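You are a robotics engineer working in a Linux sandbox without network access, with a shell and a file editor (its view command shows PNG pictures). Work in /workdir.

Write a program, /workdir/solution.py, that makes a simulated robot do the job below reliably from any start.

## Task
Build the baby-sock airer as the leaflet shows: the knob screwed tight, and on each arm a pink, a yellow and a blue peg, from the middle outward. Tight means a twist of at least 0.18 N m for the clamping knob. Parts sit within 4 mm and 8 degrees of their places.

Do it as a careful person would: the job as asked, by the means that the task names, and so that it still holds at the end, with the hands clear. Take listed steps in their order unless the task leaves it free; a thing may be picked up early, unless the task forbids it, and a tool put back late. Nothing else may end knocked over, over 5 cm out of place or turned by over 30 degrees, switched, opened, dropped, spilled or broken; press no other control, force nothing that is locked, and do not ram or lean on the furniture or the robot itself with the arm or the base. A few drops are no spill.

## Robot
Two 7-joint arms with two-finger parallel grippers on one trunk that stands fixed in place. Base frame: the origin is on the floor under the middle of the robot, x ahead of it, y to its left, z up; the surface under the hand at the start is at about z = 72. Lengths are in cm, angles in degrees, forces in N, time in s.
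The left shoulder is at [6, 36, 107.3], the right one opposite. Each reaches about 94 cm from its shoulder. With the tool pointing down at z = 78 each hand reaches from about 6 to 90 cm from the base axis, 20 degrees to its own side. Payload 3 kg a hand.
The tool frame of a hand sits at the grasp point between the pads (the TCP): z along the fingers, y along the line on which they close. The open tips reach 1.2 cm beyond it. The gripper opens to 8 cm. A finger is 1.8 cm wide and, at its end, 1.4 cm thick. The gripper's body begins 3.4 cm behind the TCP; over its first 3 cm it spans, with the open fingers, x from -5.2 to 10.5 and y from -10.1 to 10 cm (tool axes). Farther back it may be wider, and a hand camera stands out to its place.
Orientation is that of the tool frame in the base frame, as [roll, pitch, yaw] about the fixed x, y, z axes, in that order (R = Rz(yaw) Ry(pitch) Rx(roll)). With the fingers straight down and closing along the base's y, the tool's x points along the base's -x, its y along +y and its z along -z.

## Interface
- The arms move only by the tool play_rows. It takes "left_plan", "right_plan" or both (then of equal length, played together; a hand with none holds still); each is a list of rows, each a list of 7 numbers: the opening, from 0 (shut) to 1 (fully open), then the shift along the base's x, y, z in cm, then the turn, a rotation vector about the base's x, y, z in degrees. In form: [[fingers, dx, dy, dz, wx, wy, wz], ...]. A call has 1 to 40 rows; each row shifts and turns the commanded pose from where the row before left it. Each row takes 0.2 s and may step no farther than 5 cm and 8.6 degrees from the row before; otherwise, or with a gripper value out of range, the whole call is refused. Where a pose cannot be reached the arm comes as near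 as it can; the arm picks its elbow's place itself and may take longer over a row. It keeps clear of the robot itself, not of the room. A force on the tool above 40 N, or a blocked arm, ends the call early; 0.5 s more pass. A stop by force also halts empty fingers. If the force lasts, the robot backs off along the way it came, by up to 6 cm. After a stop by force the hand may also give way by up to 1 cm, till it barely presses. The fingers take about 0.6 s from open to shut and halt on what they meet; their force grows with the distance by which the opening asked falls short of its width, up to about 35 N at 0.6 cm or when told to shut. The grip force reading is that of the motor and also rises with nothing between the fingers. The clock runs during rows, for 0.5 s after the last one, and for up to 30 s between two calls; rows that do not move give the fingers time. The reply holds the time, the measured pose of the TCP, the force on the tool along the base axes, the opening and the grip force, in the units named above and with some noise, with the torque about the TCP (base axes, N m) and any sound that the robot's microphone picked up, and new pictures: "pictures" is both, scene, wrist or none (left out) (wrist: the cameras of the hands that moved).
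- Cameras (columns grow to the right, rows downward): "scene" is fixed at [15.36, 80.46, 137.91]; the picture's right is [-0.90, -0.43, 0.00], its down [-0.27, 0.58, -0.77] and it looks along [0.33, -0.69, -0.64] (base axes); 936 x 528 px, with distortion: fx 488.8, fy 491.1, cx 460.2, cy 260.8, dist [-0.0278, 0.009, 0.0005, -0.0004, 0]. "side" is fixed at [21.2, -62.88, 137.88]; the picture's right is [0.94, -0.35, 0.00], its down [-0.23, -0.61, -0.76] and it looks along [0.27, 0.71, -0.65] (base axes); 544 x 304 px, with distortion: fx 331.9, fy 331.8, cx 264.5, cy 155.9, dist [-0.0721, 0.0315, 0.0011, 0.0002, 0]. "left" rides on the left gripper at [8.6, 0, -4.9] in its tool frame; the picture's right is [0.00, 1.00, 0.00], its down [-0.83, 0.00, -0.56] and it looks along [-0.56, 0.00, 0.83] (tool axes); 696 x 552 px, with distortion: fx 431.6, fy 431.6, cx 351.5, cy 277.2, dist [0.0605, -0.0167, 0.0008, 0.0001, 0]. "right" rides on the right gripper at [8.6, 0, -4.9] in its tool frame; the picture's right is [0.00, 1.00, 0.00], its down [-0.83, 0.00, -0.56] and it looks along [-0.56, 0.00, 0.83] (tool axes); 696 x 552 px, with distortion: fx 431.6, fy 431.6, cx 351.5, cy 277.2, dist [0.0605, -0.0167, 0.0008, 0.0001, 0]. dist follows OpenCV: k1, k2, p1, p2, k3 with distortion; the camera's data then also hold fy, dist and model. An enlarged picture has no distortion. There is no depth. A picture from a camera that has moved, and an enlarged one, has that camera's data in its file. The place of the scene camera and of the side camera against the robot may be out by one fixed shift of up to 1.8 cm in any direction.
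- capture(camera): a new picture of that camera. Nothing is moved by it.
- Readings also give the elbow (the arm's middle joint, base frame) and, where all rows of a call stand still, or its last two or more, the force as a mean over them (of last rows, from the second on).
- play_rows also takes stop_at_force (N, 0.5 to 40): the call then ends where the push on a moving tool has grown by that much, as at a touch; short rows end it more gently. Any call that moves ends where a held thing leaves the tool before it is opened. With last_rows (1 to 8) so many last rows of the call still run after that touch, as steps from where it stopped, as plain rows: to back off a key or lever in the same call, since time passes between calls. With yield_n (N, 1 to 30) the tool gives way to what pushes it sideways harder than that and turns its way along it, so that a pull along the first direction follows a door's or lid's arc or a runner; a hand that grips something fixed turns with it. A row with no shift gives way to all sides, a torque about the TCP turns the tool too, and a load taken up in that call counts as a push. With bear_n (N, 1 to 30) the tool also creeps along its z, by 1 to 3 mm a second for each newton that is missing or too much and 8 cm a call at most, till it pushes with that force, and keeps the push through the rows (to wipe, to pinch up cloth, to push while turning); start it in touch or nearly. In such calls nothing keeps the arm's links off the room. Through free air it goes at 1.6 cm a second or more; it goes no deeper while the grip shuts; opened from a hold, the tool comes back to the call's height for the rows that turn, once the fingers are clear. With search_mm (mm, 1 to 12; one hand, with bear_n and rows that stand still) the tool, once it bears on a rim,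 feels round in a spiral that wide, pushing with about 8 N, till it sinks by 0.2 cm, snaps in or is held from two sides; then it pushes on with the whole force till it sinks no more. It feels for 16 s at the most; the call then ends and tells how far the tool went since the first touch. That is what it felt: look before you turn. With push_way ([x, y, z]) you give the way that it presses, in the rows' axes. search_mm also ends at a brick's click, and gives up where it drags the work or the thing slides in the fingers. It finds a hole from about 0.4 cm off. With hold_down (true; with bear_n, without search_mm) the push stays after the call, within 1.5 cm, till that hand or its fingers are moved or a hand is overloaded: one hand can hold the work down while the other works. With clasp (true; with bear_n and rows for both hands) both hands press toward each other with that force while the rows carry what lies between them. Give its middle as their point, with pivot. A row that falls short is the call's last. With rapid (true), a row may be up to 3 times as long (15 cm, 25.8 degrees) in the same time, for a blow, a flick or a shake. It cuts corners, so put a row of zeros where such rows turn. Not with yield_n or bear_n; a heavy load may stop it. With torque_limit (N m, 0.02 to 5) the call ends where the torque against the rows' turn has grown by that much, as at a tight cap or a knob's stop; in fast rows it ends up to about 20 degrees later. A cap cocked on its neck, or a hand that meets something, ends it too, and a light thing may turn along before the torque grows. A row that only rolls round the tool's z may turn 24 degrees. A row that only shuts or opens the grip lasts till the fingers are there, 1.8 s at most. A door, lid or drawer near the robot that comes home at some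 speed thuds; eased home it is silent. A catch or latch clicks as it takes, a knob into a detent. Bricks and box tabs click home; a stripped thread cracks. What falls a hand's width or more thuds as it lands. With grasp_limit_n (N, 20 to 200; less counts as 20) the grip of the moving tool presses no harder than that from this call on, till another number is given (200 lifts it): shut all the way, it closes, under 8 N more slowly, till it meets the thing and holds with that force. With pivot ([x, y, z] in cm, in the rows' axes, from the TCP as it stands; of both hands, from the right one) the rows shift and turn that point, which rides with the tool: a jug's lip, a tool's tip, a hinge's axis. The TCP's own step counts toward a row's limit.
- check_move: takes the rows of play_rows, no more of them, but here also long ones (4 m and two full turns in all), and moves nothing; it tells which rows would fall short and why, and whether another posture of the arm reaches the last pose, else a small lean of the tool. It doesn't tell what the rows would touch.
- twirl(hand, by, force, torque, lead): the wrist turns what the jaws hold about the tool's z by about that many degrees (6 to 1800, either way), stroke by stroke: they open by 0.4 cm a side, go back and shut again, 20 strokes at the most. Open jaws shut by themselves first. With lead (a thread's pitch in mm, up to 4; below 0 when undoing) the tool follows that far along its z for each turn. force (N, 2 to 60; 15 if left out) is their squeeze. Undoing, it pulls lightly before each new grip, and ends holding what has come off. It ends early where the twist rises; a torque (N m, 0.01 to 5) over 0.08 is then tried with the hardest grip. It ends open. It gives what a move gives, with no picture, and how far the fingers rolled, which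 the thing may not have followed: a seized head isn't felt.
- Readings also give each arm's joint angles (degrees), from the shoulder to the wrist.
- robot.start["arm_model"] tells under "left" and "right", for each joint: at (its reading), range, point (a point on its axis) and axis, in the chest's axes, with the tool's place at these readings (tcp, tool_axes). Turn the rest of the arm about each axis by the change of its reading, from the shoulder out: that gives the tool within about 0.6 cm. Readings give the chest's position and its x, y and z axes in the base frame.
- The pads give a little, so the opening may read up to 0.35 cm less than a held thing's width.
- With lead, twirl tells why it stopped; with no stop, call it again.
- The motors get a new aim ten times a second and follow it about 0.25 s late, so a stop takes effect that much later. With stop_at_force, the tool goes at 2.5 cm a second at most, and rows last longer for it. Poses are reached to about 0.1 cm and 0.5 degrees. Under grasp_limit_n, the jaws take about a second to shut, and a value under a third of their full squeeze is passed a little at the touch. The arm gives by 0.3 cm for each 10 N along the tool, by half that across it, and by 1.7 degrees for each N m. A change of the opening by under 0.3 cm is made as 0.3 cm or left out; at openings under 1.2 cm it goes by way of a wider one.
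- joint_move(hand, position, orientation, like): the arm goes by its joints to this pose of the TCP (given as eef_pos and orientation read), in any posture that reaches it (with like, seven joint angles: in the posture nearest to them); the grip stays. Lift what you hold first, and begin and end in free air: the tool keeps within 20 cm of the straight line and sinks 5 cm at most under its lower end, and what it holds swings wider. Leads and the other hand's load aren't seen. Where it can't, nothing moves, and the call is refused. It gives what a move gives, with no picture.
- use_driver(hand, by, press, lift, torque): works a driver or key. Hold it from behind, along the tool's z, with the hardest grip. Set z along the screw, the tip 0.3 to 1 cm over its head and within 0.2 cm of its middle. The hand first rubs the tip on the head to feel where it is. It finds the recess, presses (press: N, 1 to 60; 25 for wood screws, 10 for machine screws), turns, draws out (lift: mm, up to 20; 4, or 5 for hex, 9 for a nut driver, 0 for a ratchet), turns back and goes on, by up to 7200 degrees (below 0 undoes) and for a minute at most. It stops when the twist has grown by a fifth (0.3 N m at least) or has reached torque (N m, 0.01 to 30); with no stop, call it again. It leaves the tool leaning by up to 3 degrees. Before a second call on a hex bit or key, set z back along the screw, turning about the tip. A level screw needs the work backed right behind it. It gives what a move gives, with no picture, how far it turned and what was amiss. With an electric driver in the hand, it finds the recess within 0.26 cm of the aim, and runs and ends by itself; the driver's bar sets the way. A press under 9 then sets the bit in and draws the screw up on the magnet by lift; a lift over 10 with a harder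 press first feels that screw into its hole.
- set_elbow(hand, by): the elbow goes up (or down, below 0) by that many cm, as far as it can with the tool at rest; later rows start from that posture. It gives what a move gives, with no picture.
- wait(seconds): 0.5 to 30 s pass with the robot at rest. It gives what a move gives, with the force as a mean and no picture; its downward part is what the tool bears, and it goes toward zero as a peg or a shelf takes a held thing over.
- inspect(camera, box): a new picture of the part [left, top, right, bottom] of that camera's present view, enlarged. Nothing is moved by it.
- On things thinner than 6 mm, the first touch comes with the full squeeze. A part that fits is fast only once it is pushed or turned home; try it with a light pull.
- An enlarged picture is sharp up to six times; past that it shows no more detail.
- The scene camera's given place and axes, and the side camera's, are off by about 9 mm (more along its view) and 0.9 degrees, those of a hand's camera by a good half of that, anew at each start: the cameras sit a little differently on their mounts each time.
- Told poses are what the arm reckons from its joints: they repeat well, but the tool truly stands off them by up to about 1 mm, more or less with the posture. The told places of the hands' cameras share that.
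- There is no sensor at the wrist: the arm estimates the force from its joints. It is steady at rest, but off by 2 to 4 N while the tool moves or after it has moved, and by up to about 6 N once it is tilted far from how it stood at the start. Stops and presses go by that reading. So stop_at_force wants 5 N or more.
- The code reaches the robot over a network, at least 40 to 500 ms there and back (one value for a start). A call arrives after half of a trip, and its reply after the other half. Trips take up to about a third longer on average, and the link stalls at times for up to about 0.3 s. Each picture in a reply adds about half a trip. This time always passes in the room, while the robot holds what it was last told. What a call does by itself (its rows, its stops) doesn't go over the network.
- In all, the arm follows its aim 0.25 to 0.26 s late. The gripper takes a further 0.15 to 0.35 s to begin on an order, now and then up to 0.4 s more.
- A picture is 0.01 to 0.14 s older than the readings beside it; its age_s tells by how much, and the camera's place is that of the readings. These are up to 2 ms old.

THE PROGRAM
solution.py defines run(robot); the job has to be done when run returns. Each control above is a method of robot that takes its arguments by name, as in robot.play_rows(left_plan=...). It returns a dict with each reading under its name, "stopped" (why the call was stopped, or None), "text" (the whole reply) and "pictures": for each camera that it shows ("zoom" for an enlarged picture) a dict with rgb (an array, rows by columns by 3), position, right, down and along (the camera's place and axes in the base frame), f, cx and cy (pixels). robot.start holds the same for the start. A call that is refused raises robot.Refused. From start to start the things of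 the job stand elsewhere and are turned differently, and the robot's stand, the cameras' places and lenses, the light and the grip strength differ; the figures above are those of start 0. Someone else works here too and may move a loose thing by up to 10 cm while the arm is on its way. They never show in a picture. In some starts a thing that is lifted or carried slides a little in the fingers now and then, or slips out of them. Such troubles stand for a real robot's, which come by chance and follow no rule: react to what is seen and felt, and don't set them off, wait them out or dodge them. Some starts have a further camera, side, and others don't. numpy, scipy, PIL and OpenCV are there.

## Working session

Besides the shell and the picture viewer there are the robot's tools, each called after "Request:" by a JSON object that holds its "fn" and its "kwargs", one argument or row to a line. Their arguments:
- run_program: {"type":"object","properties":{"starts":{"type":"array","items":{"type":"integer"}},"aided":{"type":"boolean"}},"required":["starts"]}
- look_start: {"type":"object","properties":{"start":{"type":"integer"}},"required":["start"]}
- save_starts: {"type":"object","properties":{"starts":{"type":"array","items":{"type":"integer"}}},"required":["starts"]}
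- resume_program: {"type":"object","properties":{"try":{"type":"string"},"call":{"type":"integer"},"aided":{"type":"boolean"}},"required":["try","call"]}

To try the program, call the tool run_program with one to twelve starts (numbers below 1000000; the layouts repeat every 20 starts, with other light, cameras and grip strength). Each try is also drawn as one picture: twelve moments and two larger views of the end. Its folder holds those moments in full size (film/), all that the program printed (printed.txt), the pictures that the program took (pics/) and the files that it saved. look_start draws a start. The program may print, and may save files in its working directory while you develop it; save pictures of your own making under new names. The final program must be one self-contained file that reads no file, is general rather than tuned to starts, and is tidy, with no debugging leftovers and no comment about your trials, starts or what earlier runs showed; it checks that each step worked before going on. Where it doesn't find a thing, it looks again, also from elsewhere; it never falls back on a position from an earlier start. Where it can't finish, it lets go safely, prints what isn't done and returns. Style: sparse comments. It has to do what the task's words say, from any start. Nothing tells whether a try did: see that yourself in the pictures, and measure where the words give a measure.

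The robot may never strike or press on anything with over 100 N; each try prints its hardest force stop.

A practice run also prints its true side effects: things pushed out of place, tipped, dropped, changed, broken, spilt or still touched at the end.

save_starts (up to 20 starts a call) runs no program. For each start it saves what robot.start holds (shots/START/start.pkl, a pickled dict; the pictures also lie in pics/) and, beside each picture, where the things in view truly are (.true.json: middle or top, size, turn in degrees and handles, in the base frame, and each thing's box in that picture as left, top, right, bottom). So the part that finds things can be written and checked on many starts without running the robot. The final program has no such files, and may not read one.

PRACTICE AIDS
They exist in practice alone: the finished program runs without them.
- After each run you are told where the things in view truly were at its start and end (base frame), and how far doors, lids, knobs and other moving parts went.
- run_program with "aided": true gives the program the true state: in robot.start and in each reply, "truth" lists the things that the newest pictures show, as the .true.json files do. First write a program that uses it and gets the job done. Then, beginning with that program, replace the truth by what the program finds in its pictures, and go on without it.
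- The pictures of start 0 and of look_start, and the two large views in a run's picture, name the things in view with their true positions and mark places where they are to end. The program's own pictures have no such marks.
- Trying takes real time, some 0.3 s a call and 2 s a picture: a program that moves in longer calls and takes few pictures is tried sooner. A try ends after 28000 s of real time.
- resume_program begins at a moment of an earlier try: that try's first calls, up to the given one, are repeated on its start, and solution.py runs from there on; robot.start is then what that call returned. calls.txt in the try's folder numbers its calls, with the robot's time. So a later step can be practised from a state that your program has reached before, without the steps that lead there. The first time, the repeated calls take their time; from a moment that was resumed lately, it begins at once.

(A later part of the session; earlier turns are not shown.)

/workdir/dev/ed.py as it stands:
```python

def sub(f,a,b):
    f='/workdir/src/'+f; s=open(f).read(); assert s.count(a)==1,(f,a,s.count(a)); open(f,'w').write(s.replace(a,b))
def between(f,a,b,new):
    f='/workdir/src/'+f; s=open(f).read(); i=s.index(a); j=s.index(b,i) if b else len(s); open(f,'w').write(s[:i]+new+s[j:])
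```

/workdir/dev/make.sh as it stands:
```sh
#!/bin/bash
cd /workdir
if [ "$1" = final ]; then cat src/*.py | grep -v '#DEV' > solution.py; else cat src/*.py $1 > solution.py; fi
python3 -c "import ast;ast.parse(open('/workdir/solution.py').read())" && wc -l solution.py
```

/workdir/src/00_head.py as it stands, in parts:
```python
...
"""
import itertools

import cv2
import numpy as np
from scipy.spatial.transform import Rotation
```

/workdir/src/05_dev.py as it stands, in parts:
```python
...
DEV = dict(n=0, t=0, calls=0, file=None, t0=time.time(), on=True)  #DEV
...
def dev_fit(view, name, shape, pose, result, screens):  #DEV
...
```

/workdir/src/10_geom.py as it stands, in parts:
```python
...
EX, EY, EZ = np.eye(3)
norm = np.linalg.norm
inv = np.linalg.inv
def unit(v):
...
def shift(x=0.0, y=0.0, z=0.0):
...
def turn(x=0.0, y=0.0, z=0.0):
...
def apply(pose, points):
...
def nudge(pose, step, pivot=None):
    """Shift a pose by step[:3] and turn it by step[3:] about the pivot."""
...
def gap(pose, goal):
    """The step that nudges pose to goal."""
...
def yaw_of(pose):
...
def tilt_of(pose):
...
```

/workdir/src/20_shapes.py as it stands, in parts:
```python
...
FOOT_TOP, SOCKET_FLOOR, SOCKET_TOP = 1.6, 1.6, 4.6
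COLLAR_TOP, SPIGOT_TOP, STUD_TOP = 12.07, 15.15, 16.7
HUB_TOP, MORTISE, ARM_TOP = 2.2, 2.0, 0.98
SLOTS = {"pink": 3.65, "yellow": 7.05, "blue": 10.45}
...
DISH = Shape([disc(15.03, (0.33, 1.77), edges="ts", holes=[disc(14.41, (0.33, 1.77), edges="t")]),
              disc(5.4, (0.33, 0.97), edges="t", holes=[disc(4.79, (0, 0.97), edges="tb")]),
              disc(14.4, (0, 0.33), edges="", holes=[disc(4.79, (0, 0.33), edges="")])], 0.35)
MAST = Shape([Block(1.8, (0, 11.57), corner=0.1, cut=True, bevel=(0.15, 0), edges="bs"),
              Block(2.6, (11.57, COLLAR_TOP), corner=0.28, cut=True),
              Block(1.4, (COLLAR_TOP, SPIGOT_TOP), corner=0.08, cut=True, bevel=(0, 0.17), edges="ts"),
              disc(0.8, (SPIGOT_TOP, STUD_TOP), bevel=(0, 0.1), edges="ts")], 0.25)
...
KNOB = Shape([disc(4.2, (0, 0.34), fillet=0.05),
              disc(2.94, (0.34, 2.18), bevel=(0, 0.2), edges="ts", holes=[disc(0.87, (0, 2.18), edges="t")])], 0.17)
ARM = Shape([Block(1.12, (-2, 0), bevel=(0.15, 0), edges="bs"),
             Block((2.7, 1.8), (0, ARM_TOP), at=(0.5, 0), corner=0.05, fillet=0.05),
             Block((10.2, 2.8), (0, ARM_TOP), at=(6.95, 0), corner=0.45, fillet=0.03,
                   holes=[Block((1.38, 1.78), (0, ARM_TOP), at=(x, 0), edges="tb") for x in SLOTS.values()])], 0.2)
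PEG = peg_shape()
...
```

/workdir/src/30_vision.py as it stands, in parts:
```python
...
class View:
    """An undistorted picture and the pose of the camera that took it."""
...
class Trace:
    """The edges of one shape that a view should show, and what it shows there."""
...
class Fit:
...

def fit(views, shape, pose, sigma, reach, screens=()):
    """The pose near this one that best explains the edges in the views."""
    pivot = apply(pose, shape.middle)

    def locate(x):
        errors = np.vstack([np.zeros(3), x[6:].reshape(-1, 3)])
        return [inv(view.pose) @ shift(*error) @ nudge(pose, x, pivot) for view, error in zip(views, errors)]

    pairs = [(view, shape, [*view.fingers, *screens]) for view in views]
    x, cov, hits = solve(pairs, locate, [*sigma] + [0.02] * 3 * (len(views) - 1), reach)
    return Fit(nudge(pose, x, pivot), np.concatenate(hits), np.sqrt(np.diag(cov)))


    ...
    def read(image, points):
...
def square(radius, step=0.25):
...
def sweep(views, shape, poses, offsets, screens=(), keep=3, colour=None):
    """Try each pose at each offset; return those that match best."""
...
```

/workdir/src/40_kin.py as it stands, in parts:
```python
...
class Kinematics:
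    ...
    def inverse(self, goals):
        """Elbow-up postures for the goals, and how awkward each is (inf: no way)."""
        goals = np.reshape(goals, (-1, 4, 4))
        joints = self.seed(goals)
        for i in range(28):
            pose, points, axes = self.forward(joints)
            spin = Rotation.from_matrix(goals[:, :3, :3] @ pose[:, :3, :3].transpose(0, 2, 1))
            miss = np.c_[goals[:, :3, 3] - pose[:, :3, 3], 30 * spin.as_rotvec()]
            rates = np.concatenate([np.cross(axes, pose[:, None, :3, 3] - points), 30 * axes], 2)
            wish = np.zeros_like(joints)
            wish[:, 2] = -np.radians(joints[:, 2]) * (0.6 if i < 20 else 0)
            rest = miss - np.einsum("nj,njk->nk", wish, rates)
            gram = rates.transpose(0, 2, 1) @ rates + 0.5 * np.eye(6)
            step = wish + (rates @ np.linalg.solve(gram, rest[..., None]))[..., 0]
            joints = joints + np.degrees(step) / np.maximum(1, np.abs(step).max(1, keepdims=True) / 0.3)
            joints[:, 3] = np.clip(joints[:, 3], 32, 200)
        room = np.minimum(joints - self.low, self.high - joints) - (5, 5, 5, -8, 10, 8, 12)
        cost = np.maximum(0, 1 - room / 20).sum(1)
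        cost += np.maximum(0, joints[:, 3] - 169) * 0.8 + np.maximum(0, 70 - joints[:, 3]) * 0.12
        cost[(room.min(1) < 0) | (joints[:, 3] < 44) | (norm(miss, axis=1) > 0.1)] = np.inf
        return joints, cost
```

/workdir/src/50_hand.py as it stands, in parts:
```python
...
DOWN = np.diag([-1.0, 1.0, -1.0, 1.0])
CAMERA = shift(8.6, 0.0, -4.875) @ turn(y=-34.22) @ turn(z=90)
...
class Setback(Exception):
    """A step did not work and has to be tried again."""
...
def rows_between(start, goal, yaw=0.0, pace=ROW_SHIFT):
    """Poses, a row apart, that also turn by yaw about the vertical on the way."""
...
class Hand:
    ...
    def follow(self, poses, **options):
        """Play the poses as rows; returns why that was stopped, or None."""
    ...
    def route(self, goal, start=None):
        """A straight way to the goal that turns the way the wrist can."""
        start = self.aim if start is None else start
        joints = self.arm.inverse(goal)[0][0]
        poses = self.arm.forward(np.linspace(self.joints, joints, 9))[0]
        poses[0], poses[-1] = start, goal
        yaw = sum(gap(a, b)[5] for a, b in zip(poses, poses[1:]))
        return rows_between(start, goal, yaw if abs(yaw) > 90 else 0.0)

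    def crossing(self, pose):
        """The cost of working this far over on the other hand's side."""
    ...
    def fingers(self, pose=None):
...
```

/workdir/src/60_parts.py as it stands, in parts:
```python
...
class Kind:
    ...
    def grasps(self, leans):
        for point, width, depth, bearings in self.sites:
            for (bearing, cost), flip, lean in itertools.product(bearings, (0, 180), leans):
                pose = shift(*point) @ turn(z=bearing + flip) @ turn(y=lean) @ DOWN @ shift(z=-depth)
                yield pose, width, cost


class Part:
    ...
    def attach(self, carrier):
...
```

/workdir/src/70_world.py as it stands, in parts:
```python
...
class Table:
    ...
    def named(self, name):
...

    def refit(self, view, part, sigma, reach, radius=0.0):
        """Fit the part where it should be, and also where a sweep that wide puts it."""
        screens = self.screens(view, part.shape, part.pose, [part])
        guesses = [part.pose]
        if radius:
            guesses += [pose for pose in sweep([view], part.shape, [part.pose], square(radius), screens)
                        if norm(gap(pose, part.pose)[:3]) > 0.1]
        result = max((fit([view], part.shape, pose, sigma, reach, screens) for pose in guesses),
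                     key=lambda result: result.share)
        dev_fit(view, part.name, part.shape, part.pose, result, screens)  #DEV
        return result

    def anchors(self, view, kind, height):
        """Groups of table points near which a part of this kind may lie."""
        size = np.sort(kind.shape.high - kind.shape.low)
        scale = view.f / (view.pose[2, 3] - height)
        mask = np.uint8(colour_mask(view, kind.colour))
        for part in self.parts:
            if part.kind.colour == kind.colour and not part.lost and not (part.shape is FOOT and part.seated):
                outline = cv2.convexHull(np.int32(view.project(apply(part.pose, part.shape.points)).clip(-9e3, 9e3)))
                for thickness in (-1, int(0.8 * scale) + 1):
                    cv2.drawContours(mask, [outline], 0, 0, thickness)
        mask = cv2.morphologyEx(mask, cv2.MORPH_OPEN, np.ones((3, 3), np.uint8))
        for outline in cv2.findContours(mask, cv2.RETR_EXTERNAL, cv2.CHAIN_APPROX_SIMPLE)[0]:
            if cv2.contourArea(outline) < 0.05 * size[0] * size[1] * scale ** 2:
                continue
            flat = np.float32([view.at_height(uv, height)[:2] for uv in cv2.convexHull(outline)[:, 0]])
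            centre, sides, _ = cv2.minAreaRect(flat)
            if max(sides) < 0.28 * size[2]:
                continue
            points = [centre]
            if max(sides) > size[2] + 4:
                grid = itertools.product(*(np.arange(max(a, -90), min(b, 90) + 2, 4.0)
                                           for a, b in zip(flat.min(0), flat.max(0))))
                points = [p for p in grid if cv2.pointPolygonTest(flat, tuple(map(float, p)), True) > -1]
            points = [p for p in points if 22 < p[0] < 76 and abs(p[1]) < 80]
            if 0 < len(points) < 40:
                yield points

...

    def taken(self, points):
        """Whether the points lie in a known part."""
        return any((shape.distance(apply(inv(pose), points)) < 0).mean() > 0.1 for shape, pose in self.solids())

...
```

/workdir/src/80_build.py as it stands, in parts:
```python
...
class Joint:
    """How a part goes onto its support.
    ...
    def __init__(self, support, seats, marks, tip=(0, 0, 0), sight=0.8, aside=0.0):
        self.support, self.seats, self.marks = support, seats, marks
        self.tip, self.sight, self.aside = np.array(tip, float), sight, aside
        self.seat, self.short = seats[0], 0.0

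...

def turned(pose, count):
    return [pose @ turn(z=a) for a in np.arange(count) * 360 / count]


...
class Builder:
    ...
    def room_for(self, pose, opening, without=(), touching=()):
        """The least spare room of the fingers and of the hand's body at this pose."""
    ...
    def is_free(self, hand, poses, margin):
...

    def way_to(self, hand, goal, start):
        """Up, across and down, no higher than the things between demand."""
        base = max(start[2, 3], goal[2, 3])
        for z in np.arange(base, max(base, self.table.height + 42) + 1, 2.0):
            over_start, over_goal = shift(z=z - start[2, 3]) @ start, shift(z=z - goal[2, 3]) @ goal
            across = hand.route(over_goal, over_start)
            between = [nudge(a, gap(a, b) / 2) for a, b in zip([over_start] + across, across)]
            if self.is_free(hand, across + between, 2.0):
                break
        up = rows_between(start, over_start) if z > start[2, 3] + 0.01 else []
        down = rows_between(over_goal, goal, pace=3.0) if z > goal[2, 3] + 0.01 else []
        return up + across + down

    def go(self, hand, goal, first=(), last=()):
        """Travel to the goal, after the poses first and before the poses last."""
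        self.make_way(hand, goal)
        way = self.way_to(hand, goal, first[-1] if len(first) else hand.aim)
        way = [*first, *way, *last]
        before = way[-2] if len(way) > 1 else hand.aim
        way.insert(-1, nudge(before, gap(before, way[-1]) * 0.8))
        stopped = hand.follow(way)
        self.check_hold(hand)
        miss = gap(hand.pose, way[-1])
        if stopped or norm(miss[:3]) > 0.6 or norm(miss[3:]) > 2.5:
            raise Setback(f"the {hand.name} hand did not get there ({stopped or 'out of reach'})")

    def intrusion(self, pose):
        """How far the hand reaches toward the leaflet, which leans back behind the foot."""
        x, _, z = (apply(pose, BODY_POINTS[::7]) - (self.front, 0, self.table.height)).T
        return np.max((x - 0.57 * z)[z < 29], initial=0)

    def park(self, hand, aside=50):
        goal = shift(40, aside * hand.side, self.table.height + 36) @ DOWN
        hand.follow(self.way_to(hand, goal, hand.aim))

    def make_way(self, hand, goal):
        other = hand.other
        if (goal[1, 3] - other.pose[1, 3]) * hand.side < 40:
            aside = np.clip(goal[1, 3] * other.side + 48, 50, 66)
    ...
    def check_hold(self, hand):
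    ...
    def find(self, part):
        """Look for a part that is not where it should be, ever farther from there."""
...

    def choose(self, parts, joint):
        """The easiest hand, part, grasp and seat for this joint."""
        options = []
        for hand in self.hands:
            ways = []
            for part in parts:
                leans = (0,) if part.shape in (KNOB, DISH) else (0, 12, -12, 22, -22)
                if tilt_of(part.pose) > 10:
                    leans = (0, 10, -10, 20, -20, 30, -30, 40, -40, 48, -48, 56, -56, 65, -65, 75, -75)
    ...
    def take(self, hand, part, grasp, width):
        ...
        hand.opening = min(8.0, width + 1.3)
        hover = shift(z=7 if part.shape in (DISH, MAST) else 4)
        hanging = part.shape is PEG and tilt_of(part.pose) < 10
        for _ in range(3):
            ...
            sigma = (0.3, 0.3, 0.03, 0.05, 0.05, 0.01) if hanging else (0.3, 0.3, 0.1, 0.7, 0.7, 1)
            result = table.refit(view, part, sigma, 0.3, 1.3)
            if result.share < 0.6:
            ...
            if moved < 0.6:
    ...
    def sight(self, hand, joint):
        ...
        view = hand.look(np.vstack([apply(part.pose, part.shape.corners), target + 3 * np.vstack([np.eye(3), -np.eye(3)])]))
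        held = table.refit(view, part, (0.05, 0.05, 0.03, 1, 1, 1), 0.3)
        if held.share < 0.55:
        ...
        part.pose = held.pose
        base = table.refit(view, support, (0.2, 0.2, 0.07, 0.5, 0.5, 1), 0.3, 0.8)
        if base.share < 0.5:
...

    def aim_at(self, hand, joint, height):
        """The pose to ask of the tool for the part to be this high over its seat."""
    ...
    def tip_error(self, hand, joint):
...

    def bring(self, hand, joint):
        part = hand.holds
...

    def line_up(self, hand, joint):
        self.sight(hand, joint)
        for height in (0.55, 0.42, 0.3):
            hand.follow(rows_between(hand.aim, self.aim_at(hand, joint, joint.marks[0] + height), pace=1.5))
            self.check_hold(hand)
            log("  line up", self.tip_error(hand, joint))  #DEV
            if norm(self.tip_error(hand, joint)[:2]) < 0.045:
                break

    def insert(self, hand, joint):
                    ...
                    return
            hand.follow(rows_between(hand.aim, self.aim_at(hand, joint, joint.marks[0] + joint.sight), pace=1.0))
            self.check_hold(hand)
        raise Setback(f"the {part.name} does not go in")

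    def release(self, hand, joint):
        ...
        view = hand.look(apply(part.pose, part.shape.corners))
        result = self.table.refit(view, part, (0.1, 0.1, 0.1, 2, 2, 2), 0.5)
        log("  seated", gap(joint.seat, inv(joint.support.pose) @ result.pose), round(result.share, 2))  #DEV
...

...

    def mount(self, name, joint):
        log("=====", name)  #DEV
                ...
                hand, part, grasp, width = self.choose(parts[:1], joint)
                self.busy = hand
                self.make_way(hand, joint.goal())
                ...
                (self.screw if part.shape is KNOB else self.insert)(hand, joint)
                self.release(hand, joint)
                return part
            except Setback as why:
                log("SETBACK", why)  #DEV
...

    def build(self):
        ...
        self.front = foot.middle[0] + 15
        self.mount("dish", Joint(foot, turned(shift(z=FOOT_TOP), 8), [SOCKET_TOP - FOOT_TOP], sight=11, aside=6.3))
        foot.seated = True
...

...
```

View /tmp/m.png

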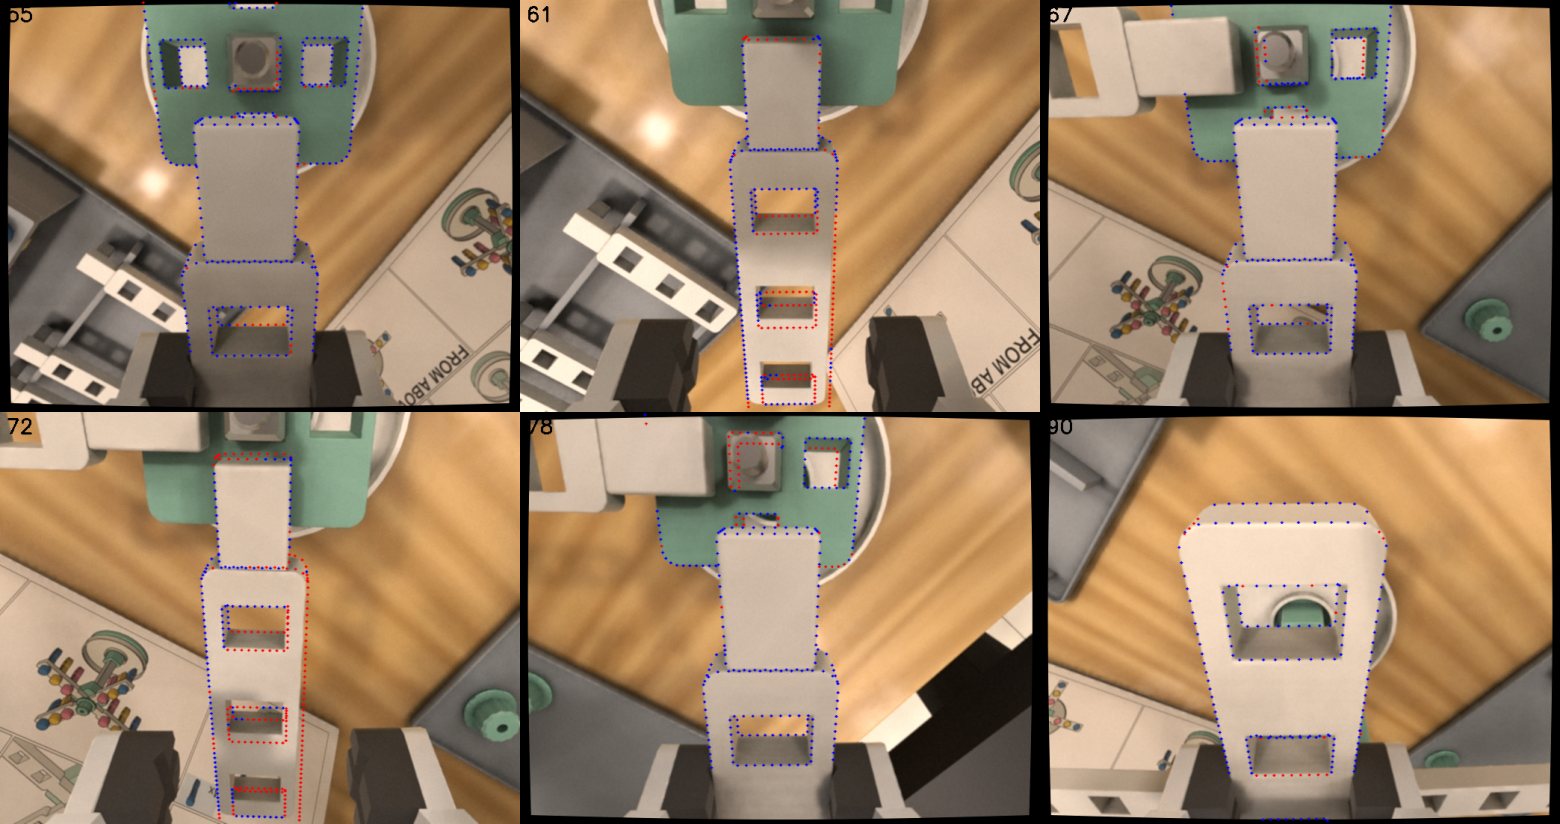

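```bash
cd /workdir && python3 - <<'E'
exec(open('dev/ed.py').read())
sub('00_head.py','from scipy.spatial','from scipy.optimize import linear_sum_assignment\nfrom scipy.spatial')
sub('30_vision.py','''reach, screens=()):
    """The pose near this one that best explains the edges in the views."""
    pivot = apply(pose, shape.middle)
''','''reach, screens=(), pivot=None):
    """The pose near this one that best explains the edges in the views."""
    pivot = apply(pose, shape.middle if pivot is None else pivot)
''')
between('70_world.py','    def refit','    def anchors','''    def refit(self, view, part, sigma, radius=0.0, variants=(), pivot=None):
        """Fit the part where it should be, and where a sweep of it and its variants puts it."""
        shape, screens = part.shape, self.screens(view, part.shape, part.pose, [part])
        result = fit([view], shape, part.pose, sigma, 0.3, screens, pivot)
        if radius and result.share < 0.9:
            for pose in sweep([view], shape, [part.pose, *variants], square(radius, 0.2), screens):
                other = fit([view], shape, pose, sigma, 0.3, screens, pivot)
                if other.share > result.share + 0.02:
                    result = other
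        dev_fit(view, part.name, part.shape, part.pose, result, screens)  #DEV
        return result

''')
between('80_build.py','    def way_to','    def intrusion','''    def way_to(self, hand, goal, start):
        """Up, across and down, no higher than the things between demand."""
        base, free = min(start[2, 3], goal[2, 3]), []
        for z in np.arange(base, max(base, self.table.height + 42) + 1, 2.0):
            over_start, over_goal = (shift(z=max(0, z - pose[2, 3])) @ pose for pose in (start, goal))
            up = rows_between(start, over_start) if z > start[2, 3] + 0.01 else []
            down = rows_between(over_goal, goal, pace=3.0) if z > goal[2, 3] + 0.01 else []
            across = hand.route(over_goal, over_start)
            between = [nudge(a, gap(a, b) / 2) for a, b in zip([over_start] + across, across)]
            if self.is_free(hand, between + across[:-1], 1.8):
                free.append(up + across + down)
                if len(free) == 3 or hand.arm.reaches(across):
                    return free[0 if len(free) == 3 else -1]
        return free[0] if free else up + across + down

    def go(self, hand, goal, first=(), last=()):
        """Travel to the goal, after the poses first and before the poses last."""
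        self.make_way(hand, goal)
        for _ in range(2):
            way = [*first, *self.way_to(hand, goal, first[-1] if len(first) else hand.aim), *last]
            before = way[-2] if len(way) > 1 else hand.aim
            way.insert(-1, nudge(before, gap(before, way[-1]) * 0.8))
            stopped = hand.follow(way)
            self.check_hold(hand)
            miss = gap(hand.pose, way[-1])
            if norm(miss[:3]) < 0.6 and norm(miss[3:]) < 2.5:
                return
            first = rows_between(hand.aim, hand.eased(self.table.height + 34))
        raise Setback(f"the {hand.name} hand did not get there ({stopped or 'out of reach'})")

''')
sub('80_build.py','''        hand.follow(self.way_to(hand, goal, hand.aim))
''','''        hand.follow(self.way_to(hand, goal, hand.aim))
        if norm(gap(hand.pose, goal)[:3]) > 3:
            hand.follow(rows_between(hand.aim, hand.eased(goal[2, 3])))
            hand.follow(self.way_to(hand, goal, hand.aim))
''')
sub('50_hand.py','''        return rows_between(start, goal, yaw if abs(yaw) > 90 else 0.0)
''','''        yaw = yaw if abs(yaw) > 90 else 0.0
        way = rows_between(start, goal, yaw)
        least = min(33, self.radius(start), self.radius(goal))
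        if min(map(self.radius, way)) < least - 0.5:
            way = [self.at_radius(p, max(least, self.radius(p))) for p in rows_between(start, goal, yaw, 2.8)]
        return way

    def radius(self, pose):
        return norm(pose[:2, 3] - self.arm.shoulder[:2])

    def at_radius(self, pose, radius):
        return shift(*(pose[:2, 3] - self.arm.shoulder[:2]) * (radius / self.radius(pose) - 1)) @ pose

    def eased(self, height):
        """A pose above this one that is well within the arm's reach."""
        pose = self.at_radius(self.aim, np.clip(self.radius(self.aim), 36, 68))
        return shift(z=max(0, height - pose[2, 3])) @ pose
''')
sub('40_kin.py','''        return joints, cost
''','''        return joints, cost

    def reaches(self, goals):
        return np.isfinite(self.inverse(goals)[1]).all()
''')
between('80_build.py','    def choose','    def take','''    def effort(self, hand, poses):
        """How awkward it is for the hand to come down to each pose, and its wrist angle there."""
        flat = poses.reshape(-1, 4, 4)
        joints, awkward = hand.arm.inverse(np.r_[flat, shift(z=7) @ flat])
        cost = awkward.reshape(2, -1).max(0)
        cost += [tilt_of(pose @ DOWN) / 20 + hand.crossing(pose) + self.intrusion(pose) for pose in flat]
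        return cost.reshape(poses.shape[:-2]), joints[:len(flat), 6].reshape(poses.shape[:-2])

    def options(self, parts, joints):
        """Ways to take one of the parts to one of the joints, the easiest first."""
        kind, found = parts[0].kind, []
        leans = (0,) if kind.shape in (KNOB, DISH) else (0, 12, 22)
        if max(tilt_of(part.pose) for part in parts) > 10:
            leans = (0, 10, 20, 30, 40, 48, 56, 65, 75)
        grasps, widths, costs = map(np.array, zip(*kind.grasps({*leans, *(-lean for lean in leans)})))
        places = [(joint, seat) for joint in joints for seat in joint.seats]
        starts = np.array([part.pose @ grasps for part in parts])
        ends = np.array([joint.support.pose @ seat @ grasps for joint, seat in places])
        for hand in self.hands:
            (picks, wrists), (puts, end_wrists) = self.effort(hand, starts), self.effort(hand, ends)
            for (p, part), (g, grasp) in itertools.product(enumerate(parts), enumerate(grasps)):
                cost = costs[g] + picks[p, g] + abs(wrists[p, g] - hand.joints[6]) / 200
                cost += 1.5 * (hand is not self.busy)
                cost += sum(3 * (norm(gap(starts[p, g], tried)[3:]) < 15) for tried in part.tried)
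                totals = cost + puts[:, g] + np.abs(end_wrists[:, g] - wrists[p, g]) / 200
                found += [Option(total, hand, part, grasp, widths[g], *place) for total, place in zip(totals, places)
                          if np.isfinite(total) and tilt_of(starts[p, g] @ DOWN) < 55]
        return sorted(found, key=lambda option: option.cost)

    def with_room(self, options):
        """The first option that leaves room for the hand, if need be by letting go short of the seat."""
        rooms = {}

        def fits(pose, opening, **exempt):
            key = pose.tobytes()
            if key not in rooms:
                rooms[key] = self.room_for(pose, min(8, opening), **exempt) > 0.12
            return rooms[key]

        for short, option, back in itertools.product((0, 0.4, 0.9, 1.6), options, (0, 0.12, 0.25)):
            part = option.part
            start = shift(z=back) @ part.pose @ option.grasp
            grasp = inv(part.pose) @ start
            end = shift(z=short) @ option.joint.support.pose @ option.seat @ grasp
            if fits(start, option.width + 1.3, touching=[part]) and fits(end, option.width + 0.8, without=[part]):
                return option._replace(grasp=grasp, short=short, cost=option.cost + 3 * short)
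        return None

    def choose(self, parts, joints):
        """The next move, such that the parts and joints that remain pair off well too."""
        options = self.options(parts, joints)
        pairs = [[self.with_room([o for o in options if o.part is part and o.joint is joint])
                  for joint in joints] for part in parts]
        rows, columns = linear_sum_assignment([[o.cost if o else 1e3 for o in row] for row in pairs])
        best = min(filter(None, (pairs[r][c] for r, c in zip(rows, columns))), key=lambda o: o.cost, default=None)
        if not best:
            raise Setback(f"no hand can take the {parts[0].name} to its place")
        best.joint.seat, best.joint.short = best.seat, best.short
        log("choose", best.part.name, best.hand.name, round(best.cost, 2), "lean", round(tilt_of(best.part.pose @ best.grasp @ DOWN)), round(tilt_of(best.grasp @ DOWN)), "yaw", round(yaw_of(best.grasp)), "short", best.short)  #DEV
        return best

''')
sub('80_build.py','''def turned(''','''Option = namedtuple("Option", "cost hand part grasp width joint seat short", defaults=[0.0])


def turned(''')
sub('00_head.py','import itertools\n','import itertools\nfrom collections import namedtuple\n')
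sub('60_parts.py','''                yield pose, width, cost
''','''                yield pose, width, cost + 1.5 * (self.shape is ARM and flip > 0)
''')
sub('80_build.py','result = table.refit(view, part, sigma, 0.3, 1.3)','result = table.refit(view, part, sigma, 1.3)')
sub('80_build.py','(0.05, 0.05, 0.03, 1, 1, 1), 0.3)','(0.05, 0.05, 0.03, 1, 1, 1), pivot=part.kind.sites[0][0])')
sub('80_build.py','''base = table.refit(view, support, (0.2, 0.2, 0.07, 0.5, 0.5, 1), 0.3, 0.8)''','''base = table.refit(view, support, (0.2, 0.2, 0.07, 1, 1, 1.5), 0.8, pivot=joint.seat[:3, 3])''')
between('80_build.py','    def bring','    def line_up','''    def vantage(self, hand, joint):
        """The pose nearest the joint from which the camera sees it past the held part."""
        part, support, table = hand.holds, joint.support, self.table
        over = joint.goal(joint.marks[0] + joint.sight) @ inv(part.local)
        side = unit(over[:3, 1] * (1, 1, 0))
        near = norm((support.shape.points - joint.seat[:3, 3])[:, :2], axis=1) < 3.5
        view, ranked = View(hand.robot.start["pictures"][hand.name]), []
        for x, y, z in itertools.product((0, 3, 6.3, 9), (0, 4.5, -4.5), (0, 3)):
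            offset = x * np.cross(side, EZ) + y * side + z * EZ
            pose = shift(*offset) @ over
            if not offset.any() or (self.is_free(hand, [pose], 0.7) and not self.intrusion(pose)):
                view.pose = pose @ CAMERA @ hand.mount
                screens = [(part.shape, pose @ part.local), *hand.fingers(pose),
                           *table.screens(view, support.shape, support.pose, [part, support])]
                seen = near[Trace(view, support.shape, inv(view.pose) @ support.pose, screens).index].sum()
                ranked.append((norm(offset) - min(seen, 70) / 3, pose))
                if seen >= 70 and not offset.any():
                    break
        ranked.sort(key=lambda entry: entry[0])
        return next((pose for _, pose in ranked if hand.arm.reaches(pose)), over)

    def bring(self, hand, joint):
        draw = {PEG: 6.5, MAST: 3.0}.get(hand.holds.shape, 2.0)
        first = [shift(z=z) @ hand.aim for z in (0.3, *np.arange(1.0, draw + 1, 1.3))]
        pose = self.vantage(hand, joint)
        self.go(hand, shift(z=1.5) @ pose, first, [pose])

''')
sub('80_build.py','''        for height in (0.55, 0.42, 0.3):
            hand.follow(rows_between(hand.aim, self.aim_at(hand, joint, joint.marks[0] + height), pace=1.5))
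''','''        for height in (0.55, 0.42, 0.3):
            error = self.tip_error(hand, joint)
            way = rows_between(hand.aim, self.aim_at(hand, joint, error[2]), pace=3) if norm(error[:2]) > 1 else []
            goal = self.aim_at(hand, joint, joint.marks[0] + height)
            hand.follow(way + rows_between(way[-1] if way else hand.aim, goal, pace=1.5))
''')
sub('80_build.py','''            hand.follow(rows_between(hand.aim, self.aim_at(hand, joint, joint.marks[0] + joint.sight), pace=1.0))
            self.check_hold(hand)
''','''            way = rows_between(hand.aim, self.aim_at(hand, joint, joint.marks[0] + joint.sight), pace=1.0)
            pose = self.vantage(hand, joint)
            over = shift(z=pose[2, 3] - way[-1][2, 3]) @ way[-1]
            hand.follow(way + rows_between(way[-1], over) + rows_between(over, pose, pace=3))
            self.check_hold(hand)
''')
sub('80_build.py','''result = self.table.refit(view, part, (0.1, 0.1, 0.1, 2, 2, 2), 0.5)''','''sagging = [part.pose @ turn(y=a) for a in (2, 4, 6, -2) if part.shape is ARM]
        result = self.table.refit(view, part, (0.15, 0.15, 0.1, 3, 3, 3), 0.6, sagging, np.zeros(3))''')
between('80_build.py','    def mount','                self.busy = hand','''    def mount(self, name, joints):
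        log("=====", name)  #DEV
        for attempt in range(6):
            try:
                for part in self.table.parts:
                    if part.lost:
                        self.find(part)
                parts = [p for p in self.table.named(name) if not p.seated]
                _, hand, part, grasp, width, joint, _, _ = self.choose(parts, [j for j in joints if not j.part])
''')
sub('80_build.py','''                self.release(hand, joint)
''','''                self.release(hand, joint)
                joint.part = part
''')
sub('80_build.py','self.seat, self.short = seats[0], 0.0','self.seat, self.short, self.part = seats[0], 0.0, None')
between('80_build.py','        self.mount("dish"','def run','''        self.mount("dish", [Joint(foot, turned(shift(z=FOOT_TOP), 8), [SOCKET_TOP - FOOT_TOP], sight=9)])
        foot.seated = True
        mast = self.mount("mast", [Joint(foot, turned(shift(z=SOCKET_FLOOR), 4), [SOCKET_TOP - SOCKET_FLOOR])])
        hub = self.mount("hub", [Joint(mast, turned(shift(z=COLLAR_TOP), 4),
                                       [STUD_TOP - COLLAR_TOP, SPIGOT_TOP - COLLAR_TOP], sight=3)])
        mortises = [Joint(hub, [seat @ shift(x=MORTISE)], [2.0], (0, 0, -2), sight=1.5)
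                    for seat in turned(shift(z=HUB_TOP), 4)]
        arms = [self.mount("arm", mortises) for _ in mortises]
        clamp = COLLAR_TOP + HUB_TOP + ARM_TOP
        self.mount("knob", [Joint(mast, turned(shift(z=clamp), 6), [STUD_TOP - clamp], sight=3)])
        for joint in mortises:
            joint.part.local = joint.seat @ turn(z=yaw_of(inv(joint.seat) @ joint.part.local))
        for colour, x in SLOTS.items():
            slots = [Joint(arm, turned(shift(x, 0, ARM_TOP), 2), [5.8, 1.12], (0, 0, -5.8)) for arm in arms]
            for _ in slots:
                self.mount(f"{colour} peg", slots)


''')
E
cat > /tmp/t.py <<'E'
import sys; sys.argv=['x','006_start18']
exec(open('/workdir/dev/replay.py').read())
log=lambda *a: print(*a) if 'fit' not in a[0] else 0
b.survey=lambda:0
def take(h,p,g,w):
    t0=time.time(); w_=b.way_to(h,shift(z=4)@p.pose@g,h.aim); h.aim=h.pose=p.pose@g; h.joints=h.arm.inverse(h.pose)[0][0]; p.attach(h); h.holds=p; h.width=w; h.opening=0; print('   way',len(w_),round(time.time()-t0,2),end='')
def bring(h,j):
    t0=time.time(); v=b.vantage(h,j); t1=time.time(); w_=b.way_to(h,shift(z=1.5)@v,shift(z=7)@h.aim); h.pose=h.aim=v; h.joints=h.arm.inverse(h.pose)[0][0]; print(' vantage',b.tip_error(h,j),round(t1-t0,2),'way',len(w_),round(max(p[2,3] for p in w_),1),round(time.time()-t1,2),round(time.time()-T0))
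def release(h,j):
    p=h.holds; p.attach(j.support); p.local=j.seat; p.seated=True; h.holds=None
T0=time.time(); b.take=take; b.bring=bring; b.release=release; b.insert=b.screw=b.make_way=lambda *a:0
b.build()
E
python3 /tmp/t.py 2>&1 | grep -v -E 'fit|=====' | cut -c1-170
```

```text
part mast [42.725 43.454 80.816] -3.1 0.2
== 006_start18 15.9 s 71.92 []
choose dish left 0.05 lean 0 0 yaw -150 short 0
   way 8 0.05 vantage [ 3.207  7.046 15.002] 0.1 way 6 91.7 0.04 0
choose mast left 0.14 lean 0 0 yaw -180 short 0
   way 8 0.06 vantage [ 0.  -0.   3.8] 0.01 way 5 93.4 0.04 0
choose hub left 0.12 lean 0 0 yaw 90 short 0
   way 15 0.14 vantage [ 0.   -0.    7.63] 0.01 way 9 96.8 0.06 1
choose arm left 1.64 lean 12 12 yaw -180 short 0
   way 9 0.05 vantage [ 0.  -0.   3.5] 0.01 way 15 96.9 0.25 1
choose arm left 1.52 lean 12 12 yaw 180 short 0
   way 14 0.13 vantage [ 0.  -0.   3.5] 0.01 way 8 93.8 0.09 2
choose arm left 1.99 lean 12 12 yaw 180 short 0
   way 10 0.12 vantage [-0.   0.   3.5] 0.01 way 20 94.9 0.33 2
choose arm left 3.78 lean 0 0 yaw 0 short 0
   way 13 0.12 vantage [-0.001 -4.499  6.502] 0.12 way 19 96.8 0.16 3
choose knob left 0.21 lean 1 0 yaw 180 short 0
   way 8 0.11 vantage [0.   0.   4.45] 0.12 way 8 96.6 0.09 3
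choose pink peg left 0.42 lean 0 0 yaw 0 short 0
   way 10 0.1 vantage [ 0.  -0.   6.6] 0.01 way 10 98.4 0.14 4
choose pink peg left 0.73 lean 0 0 yaw 0 short 0
   way 7 0.04 vantage [ 0.  -0.   6.6] 0.02 way 13 101.1 0.22 5
choose pink peg left 1.48 lean 0 0 yaw 0 short 0
   way 12 0.06 vantage [-0.   0.   6.6] 0.02 way 11 98.4 0.07 5
choose pink peg left 1.1 lean 0 0 yaw 0 short 0
   way 11 0.06 vantage [-0.   0.   6.6] 0.02 way 15 99.1 0.2 5
choose yellow peg left 0.39 lean 0 0 yaw 0 short 0
   way 10 0.09 vantage [ 0.  -0.   6.6] 0.02 way 8 98.4 0.13 6
choose yellow peg left 0.74 lean 0 0 yaw 0 short 0
   way 6 0.04 vantage [-0.  -0.   6.6] 0.02 way 13 101.1 0.21 7
choose yellow peg left 1.0 lean 0 0 yaw 0 short 0
   way 11 0.07 vantage [-0.   0.   6.6] 0.02 way 10 98.4 0.1 7
choose yellow peg left 0.61 lean 0 0 yaw 0 short 0
   way 10 0.05 vantage [-0.   0.   6.6] 0.02 way 14 99.1 0.2 8
choose blue peg left 0.09 lean 0 0 yaw 0 short 0
   way 11 0.07 vantage [-0.   0.   6.6] 0.02 way 14 99.1 0.18 9
choose blue peg left 0.13 lean 0 0 yaw 0 short 0
   way 11 0.08 vantage [-0.   0.   6.6] 0.02 way 10 98.4 0.12 9
choose blue peg left 0.4 lean 0 0 yaw 0 short 0
   way 8 0.06 vantage [-0.  -0.   6.6] 0.02 way 7 98.4 0.11 10
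choose blue peg left 0.67 lean 0 0 yaw 0 short 0
   way 7 0.07 vantage [ 0.  -0.   6.6] 0.02 way 13 101.1 0.21 10
```

```bash
cd /workdir && sed -i 's/{PEG: 6.5, MAST: 3.0}/{PEG: 7.5, MAST: 3.0}/' src/80_build.py && dev/make.sh
```

```text
1564 solution.py
```

Request:
{"fn": "run_program", "kwargs": {
  "starts": [0,18,2],
  "aided": true
}}

```text
start 0: the program ran to its end; ended at 534 s after 220 calls; force stops 2, the hardest at 59 N; side effects: airer yellow peg2 is still touched; picture: runs/009_start0/film.png
truly, at the start (base frame, cm): weighted airer foot middle [46.9, 9.1, 74.3], turned -20.0 degrees; drip dish middle [46.3, 44.0, 73.4], turned -88.0 degrees; square mast middle [32.8, 31.6, 80.8], turned -88.0 degrees; square hub middle [33.9, 49.4, 73.6], turned 83.0 degrees; airer arm middle [50.3, -11.7, 74.4], turned -4.0 degrees; pink hanging peg middle [32.7, -17.5, 76.4], turned -94.0 degrees; yellow hanging peg middle [38.5, -13.9, 76.4], turned -94.0 degrees; blue hanging peg middle [33.2, -9.5, 76.4], turned -94.0 degrees; airer arm middle [49.9, -17.6, 74.4], turned -4.0 degrees; pink hanging peg middle [31.9, -29.5, 76.4], turned -94.0 degrees; yellow hanging peg middle [37.8, -25.9, 76.4], turned -94.0 degrees; blue hanging peg middle [32.4, -21.5, 76.4], turned -94.0 degrees; airer arm middle [49.5, -23.6, 74.4], turned -4.0 degrees; pink hanging peg middle [38.3, -17.9, 76.4], turned -94.0 degrees; yellow hanging peg middle [32.9, -13.5, 76.4], turned -94.0 degrees; blue hanging peg middle [38.8, -9.9, 76.4], turned -94.0 degrees
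truly, at the end (base frame, cm): weighted airer foot middle [47.0, 9.0, 74.3], turned -21.0 degrees; drip dish middle [47.1, 9.2, 74.5], turned -154.0 degrees; square mast middle [47.0, 9.0, 81.9], turned -111.0 degrees; square hub middle [46.9, 9.0, 86.8], turned -23.0 degrees; airer arm middle [44.0, 2.0, 87.4], turned -113.0 degrees; pink hanging peg middle [44.8, 3.8, 86.6], turned -113.0 degrees; yellow hanging peg middle [38.6, -13.9, 76.5], turned -94.0 degrees; blue hanging peg middle [33.2, -9.5, 76.5], turned -94.0 degrees; airer arm middle [49.9, 16.0, 87.4], turned 67.0 degrees; pink hanging peg middle [52.1, 6.8, 86.6], turned -23.0 degrees; yellow hanging peg middle [37.8, -25.9, 76.5], turned -94.0 degrees; blue hanging peg middle [32.5, -21.5, 76.5], turned -94.0 degrees; airer arm middle [53.9, 6.0, 87.4], turned -23.0 degrees; pink hanging peg middle [49.1, 14.1, 86.6], turned -113.0 degrees; yellow hanging peg middle [43.6, 1.2, 93.3], turned -112.0 degrees; blue hanging peg middle [38.8, -9.9, 76.5], turned -94.0 degrees
Not finished: the yellow peg does not go in
real time 1376

start 18: the program ran to its end; ended at 478 s after 164 calls; force stops 0; side effects: airer pink peg1 is still touched; picture: runs/009_start18/film.png
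truly, at the start (base frame, cm): weighted airer foot middle [55.4, 25.8, 74.3], turned -34.0 degrees; drip dish middle [57.0, 55.1, 73.4], turned -92.0 degrees; square mast middle [42.8, 43.5, 80.8], turned -92.0 degrees; square hub middle [42.8, 59.3, 73.6], turned -3.0 degrees; airer arm middle [58.8, -0.1, 74.4], turned 4.0 degrees; pink hanging peg middle [42.1, -8.2, 76.4], turned -86.0 degrees; yellow hanging peg middle [47.5, -3.8, 76.4], turned -86.0 degrees; blue hanging peg middle [41.6, -0.2, 76.4], turned -86.0 degrees; airer arm middle [59.2, -6.1, 74.4], turned 4.0 degrees; pink hanging peg middle [42.9, -20.2, 76.4], turned -86.0 degrees; yellow hanging peg middle [48.2, -15.8, 76.4], turned -86.0 degrees; blue hanging peg middle [42.4, -12.2, 76.4], turned -86.0 degrees; airer arm middle [59.6, -12.1, 74.4], turned 4.0 degrees; pink hanging peg middle [47.7, -7.8, 76.4], turned -86.0 degrees; yellow hanging peg middle [41.9, -4.2, 76.4], turned -86.0 degrees; blue hanging peg middle [47.2, 0.2, 76.4], turned -86.0 degrees
truly, at the end (base frame, cm): weighted airer foot middle [55.4, 25.8, 74.3], turned -34.0 degrees; drip dish middle [55.4, 25.8, 74.5], turned -127.0 degrees; square mast middle [55.4, 25.7, 81.9], turned -124.0 degrees; square hub middle [55.4, 25.8, 86.8], turned -35.0 degrees; airer arm middle [61.6, 21.4, 87.4], turned -35.0 degrees; pink hanging peg middle [52.1, 21.2, 86.6], turned -126.0 degrees; yellow hanging peg middle [47.4, -3.8, 76.4], turned -86.0 degrees; blue hanging peg middle [41.6, -0.2, 76.4], turned -86.0 degrees; airer arm middle [50.9, 19.7, 87.4], turned -126.0 degrees; pink hanging peg middle [50.8, 28.9, 93.4], turned -35.0 degrees; yellow hanging peg middle [48.2, -15.8, 76.4], turned -86.0 degrees;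 blue hanging peg middle [42.4, -12.2, 76.4], turned -86.0 degrees; airer arm middle [59.8, 31.9, 87.4], turned 54.0 degrees; pink hanging peg middle [58.6, 30.3, 86.6], turned -125.0 degrees; yellow hanging peg middle [41.9, -4.2, 76.4], turned -86.0 degrees; blue hanging peg middle [47.2, 0.2, 76.4], turned -86.0 degrees
Not finished: the pink peg has moved in the fingers
real time 1193

start 2: the program ran to its end; ended at 437 s after 149 calls; force stops 0; side effects: airer pink peg0 is still touched; picture: runs/009_start2/film.png
truly, at the start (base frame, cm): weighted airer foot middle [45.8, -2.9, 74.3], turned 129.0 degrees; drip dish middle [46.3, 36.5, 73.4], turned -84.0 degrees; square mast middle [33.7, 23.1, 80.8], turned -84.0 degrees; square hub middle [32.3, 35.5, 73.6], turned -84.0 degrees; airer arm middle [49.5, -22.9, 74.4], turned -2.0 degrees; pink hanging peg middle [32.1, -29.3, 76.4], turned -92.0 degrees; yellow hanging peg middle [37.8, -25.5, 76.4], turned -92.0 degrees; blue hanging peg middle [32.4, -21.3, 76.4], turned -92.0 degrees; airer arm middle [49.3, -28.9, 74.4], turned -2.0 degrees; pink hanging peg middle [31.6, -41.3, 76.4], turned -92.0 degrees; yellow hanging peg middle [37.4, -37.5, 76.4], turned -92.0 degrees; blue hanging peg middle [31.9, -33.3, 76.4], turned -92.0 degrees; airer arm middle [49.0, -34.9, 74.4], turned -2.0 degrees; pink hanging peg middle [37.7, -29.5, 76.4], turned -92.0 degrees; yellow hanging peg middle [32.2, -25.3, 76.4], turned -92.0 degrees; blue hanging peg middle [38.0, -21.5, 76.4], turned -92.0 degrees
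truly, at the end (base frame, cm): weighted airer foot middle [45.8, -2.9, 74.3], turned 128.0 degrees; drip dish middle [45.7, -2.9, 74.5], turned -136.0 degrees; square mast middle [45.8, -3.0, 82.0], turned -50.0 degrees; square hub middle [45.7, -3.0, 86.8], turned -141.0 degrees; airer arm middle [50.4, -8.9, 87.3], turned -51.0 degrees; pink hanging peg middle [42.3, 1.3, 93.0], turned -51.0 degrees; yellow hanging peg middle [37.8, -25.5, 76.4], turned -92.0 degrees; blue hanging peg middle [32.4, -21.3, 76.4], turned -92.0 degrees; airer arm middle [51.6, 1.8, 87.5], turned 40.0 degrees; pink hanging peg middle [31.6, -41.3, 76.4], turned -92.0 degrees; yellow hanging peg middle [37.4, -37.5, 76.4], turned -92.0 degrees; blue hanging peg middle [31.9, -33.3, 76.4], turned -92.0 degrees; airer arm middle [39.9, -7.9, 87.3], turned -140.0 degrees; pink hanging peg middle [37.7, -29.5, 76.4], turned -92.0 degrees; yellow hanging peg middle [32.2, -25.3, 76.4], turned -92.0 degrees; blue hanging peg middle [38.0, -21.5, 76.4], turned -92.0 degrees
Not finished: the pink peg does not go in
real time 1039
```

```bash
cd /workdir; sed -n '/===== knob/,$p' runs/009_start0/log.txt | cut -c1-330 | head -42; grep -E 'DROP|SETB|FOUND' runs/009_*/log.txt
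```

```text
[99 173] ===== knob
[99 173] choose knob left 1.63 lean 1 0 yaw -180 short 0
[100 179]     . play_ r 20 [ 40.03 -49.97 108.03] F [-0.5  0.1  1.1] w 3.74 q [-17 -33  -5 149  -3  64 -19]  
[101 182]     . play_ l 12 [52.04 32.5  82.58] F [ 1.1 -0.3  0.8] w 4.33 q [ 41  17 -34 143  37  26 -26] stopped in row 12 (left hand): the force on the tool passed its limit at 59 {'stops so far': '1, the hardest at 59 N'}
[102 185]     . play_ l 14 [51.93 32.76 82.78] F [ 1.7 -2.  -0.1] w 4.33 q [ 37  16 -30 144  28  23 -19] stopped in row 14 (left hand): the force on the tool passed its limit at 58 {'stops so far': '2, the hardest at 59 N'}
[102 185] SETBACK the left hand did not get there (stopped in row 14 (left hand): the force on the tool passed its limit at 58 N (the readings are from after the stop); the commanded pose is now the measured one)
[102 185] choose knob left 0.08 lean 1 0 yaw 150 short 0
[103 188]     . play_ l 11 [51.35 32.59 78.5 ] F [ 0.8 -0.5  0.2] w 4.33 q [ 32  22 -22 144  23  15 -42]  {'stops so far': '2, the hardest at 59 N'}
[104 188]   fit 104 knob share 0.86 of 193 moved [-0.17  0.    0.08 -0.41  0.15 -0.02] at [51.19 32.25 73.65]
[105 191]     . play_ l 9 [51.15 32.17 74.52] F [-0.3 -0.5  0.2] w 4.33 q [ 26  29 -15 141  32  13 -50]  {'stops so far': '2, the hardest at 59 N'}
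[105 191]   grasp miss [0.04 0.08 0.06 0.01 0.08 0.05]
[106 192]     . play_ l 1 [51.15 32.17 74.52] F [-0.3 -0.6  0.3] w 2.85 q [ 26  29 -15 141  32  13 -50]  {'stops so far': '2, the hardest at 59 N'}
[107 196]     . play_ l 14 [46.94  9.07 95.28] F [-0.4 -0.2  1.3] w 2.85 q [ 52   0 -19 138   0  42 -17]  {'stops so far': '2, the hardest at 59 N'}
[108 196]   fit 108 knob share 0.90 of 141 moved [-0.02  0.02 -0.02 -0.07  0.04 -0.  ] at [46.97  9.14 94.41]
[108 196]   fit 108 mast share 0.85 of 66 moved [ 0.01  0.02 -0.01 -0.05 -0.03  0.16] at [46.99  9.2  82.04]
[109 197]     . play_ l 2 [46.93  9.16 92.97] F [-1.7 -0.2  1.2] w 2.85 q [ 52   3 -18 139   2  38 -18]  {'stops so far': '2, the hardest at 59 N'}
[109 197]   line up [-0.05 -0.05  2.05]
[110 198]     . play_ l 1 [47.06  9.23 92.76] F [-1.  -0.2  1.5] w 2.85 q [ 52   3 -19 139   2  38 -18]  {'stops so far': '2, the hardest at 59 N'}
[110 198]   line up [0.05 0.06 1.84]
[111 199]     . play_ l 1 [46.92  9.17 92.66] F [-0.2  0.   1.2] w 2.85 q [ 52   3 -18 139   0  38 -18]  {'stops so far': '2, the hardest at 59 N'}
[111 199]   line up [-0.07 -0.02  1.74]
[112 201]     . play_ l 8 [47.07  9.11 91.69] F [-0.2 -0.7  0.8] w 2.85 q [ 52   5 -18 139   2  36 -19] stopped in row 7 (left hand): the force on the tool changed by as much as w {'stops so far': '2, the hardest at 59 N'}
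[112 201]   lower [ 0.09 -0.05  0.77] [-0.2 -0.7  0.8]
[113 253]     . twirl l 0 [47.02  9.12 91.57] F [0.7 0.  0.3] w 4.44 q [ 28   4   6 139  -2  36 -16]  {'stops so far': '2, the hardest at 59 N', 'fingers rolled': 720.0, 'strokes': 6}
[113 253] 0.1, 0.1]
right_mean force: [0.12, 0.0, 0.18]
right_torque: [-0.11, 0.04, 0.01]
right_gripper_width: 3.74
right_grasp_force: 0.2
right_joint angles: [-17.0, -32.6, -5.0, 148.8, -3.0, 63.8, -19.5]
right_elbow: [-3.89, -33.7, 138.41]
chest position: [0.0, 0.0, 107.29]
chest axes: [[1.0, 0.0, 0.0], [0.0, 1.0, 0.0], [0.0, 0.0, 1.0]]
stops so far: 2, the hardest at 59 N
fingers rolled: 720.0
strokes: 6 [ 0.05 -0.04  0.65]
[114 253]   fit 114 arm share 0.77 of 188 moved [ 0.18  0.14  0.01 -0.02  0.84  2.53] at [44.67  1.92 86.97]
[115 305]     . twirl l 0 [46.91  9.07 91.49] F [ 0.9 -0.7  0.6] w 4.44 q [ 20   4  13 140  -5  36 -14]  {'stops so far': '2, the hardest at 59 N', 'fingers rolled': 720.0, 'strokes': 6}
[115 305] 6, 0.9]
right_mean force: [-0.8, -0.58, 0.71]
right_torque: [-0.09, -0.1, 0.04]
right_gripper_width: 3.74
runs/009_start0/log.txt:[102 185] SETBACK the left hand did not get there (stopped in row 14 (left hand): the force on the tool passed its limit at 58 N (the readings are from after the stop); the commanded pose is now the measured one)
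runs/009_start0/log.txt:[220 534] SETBACK the yellow peg does not go in
runs/009_start18/log.txt:[164 478] SETBACK the pink peg has moved in the fingers
runs/009_start2/log.txt:[149 437] SETBACK the pink peg does not go in
```

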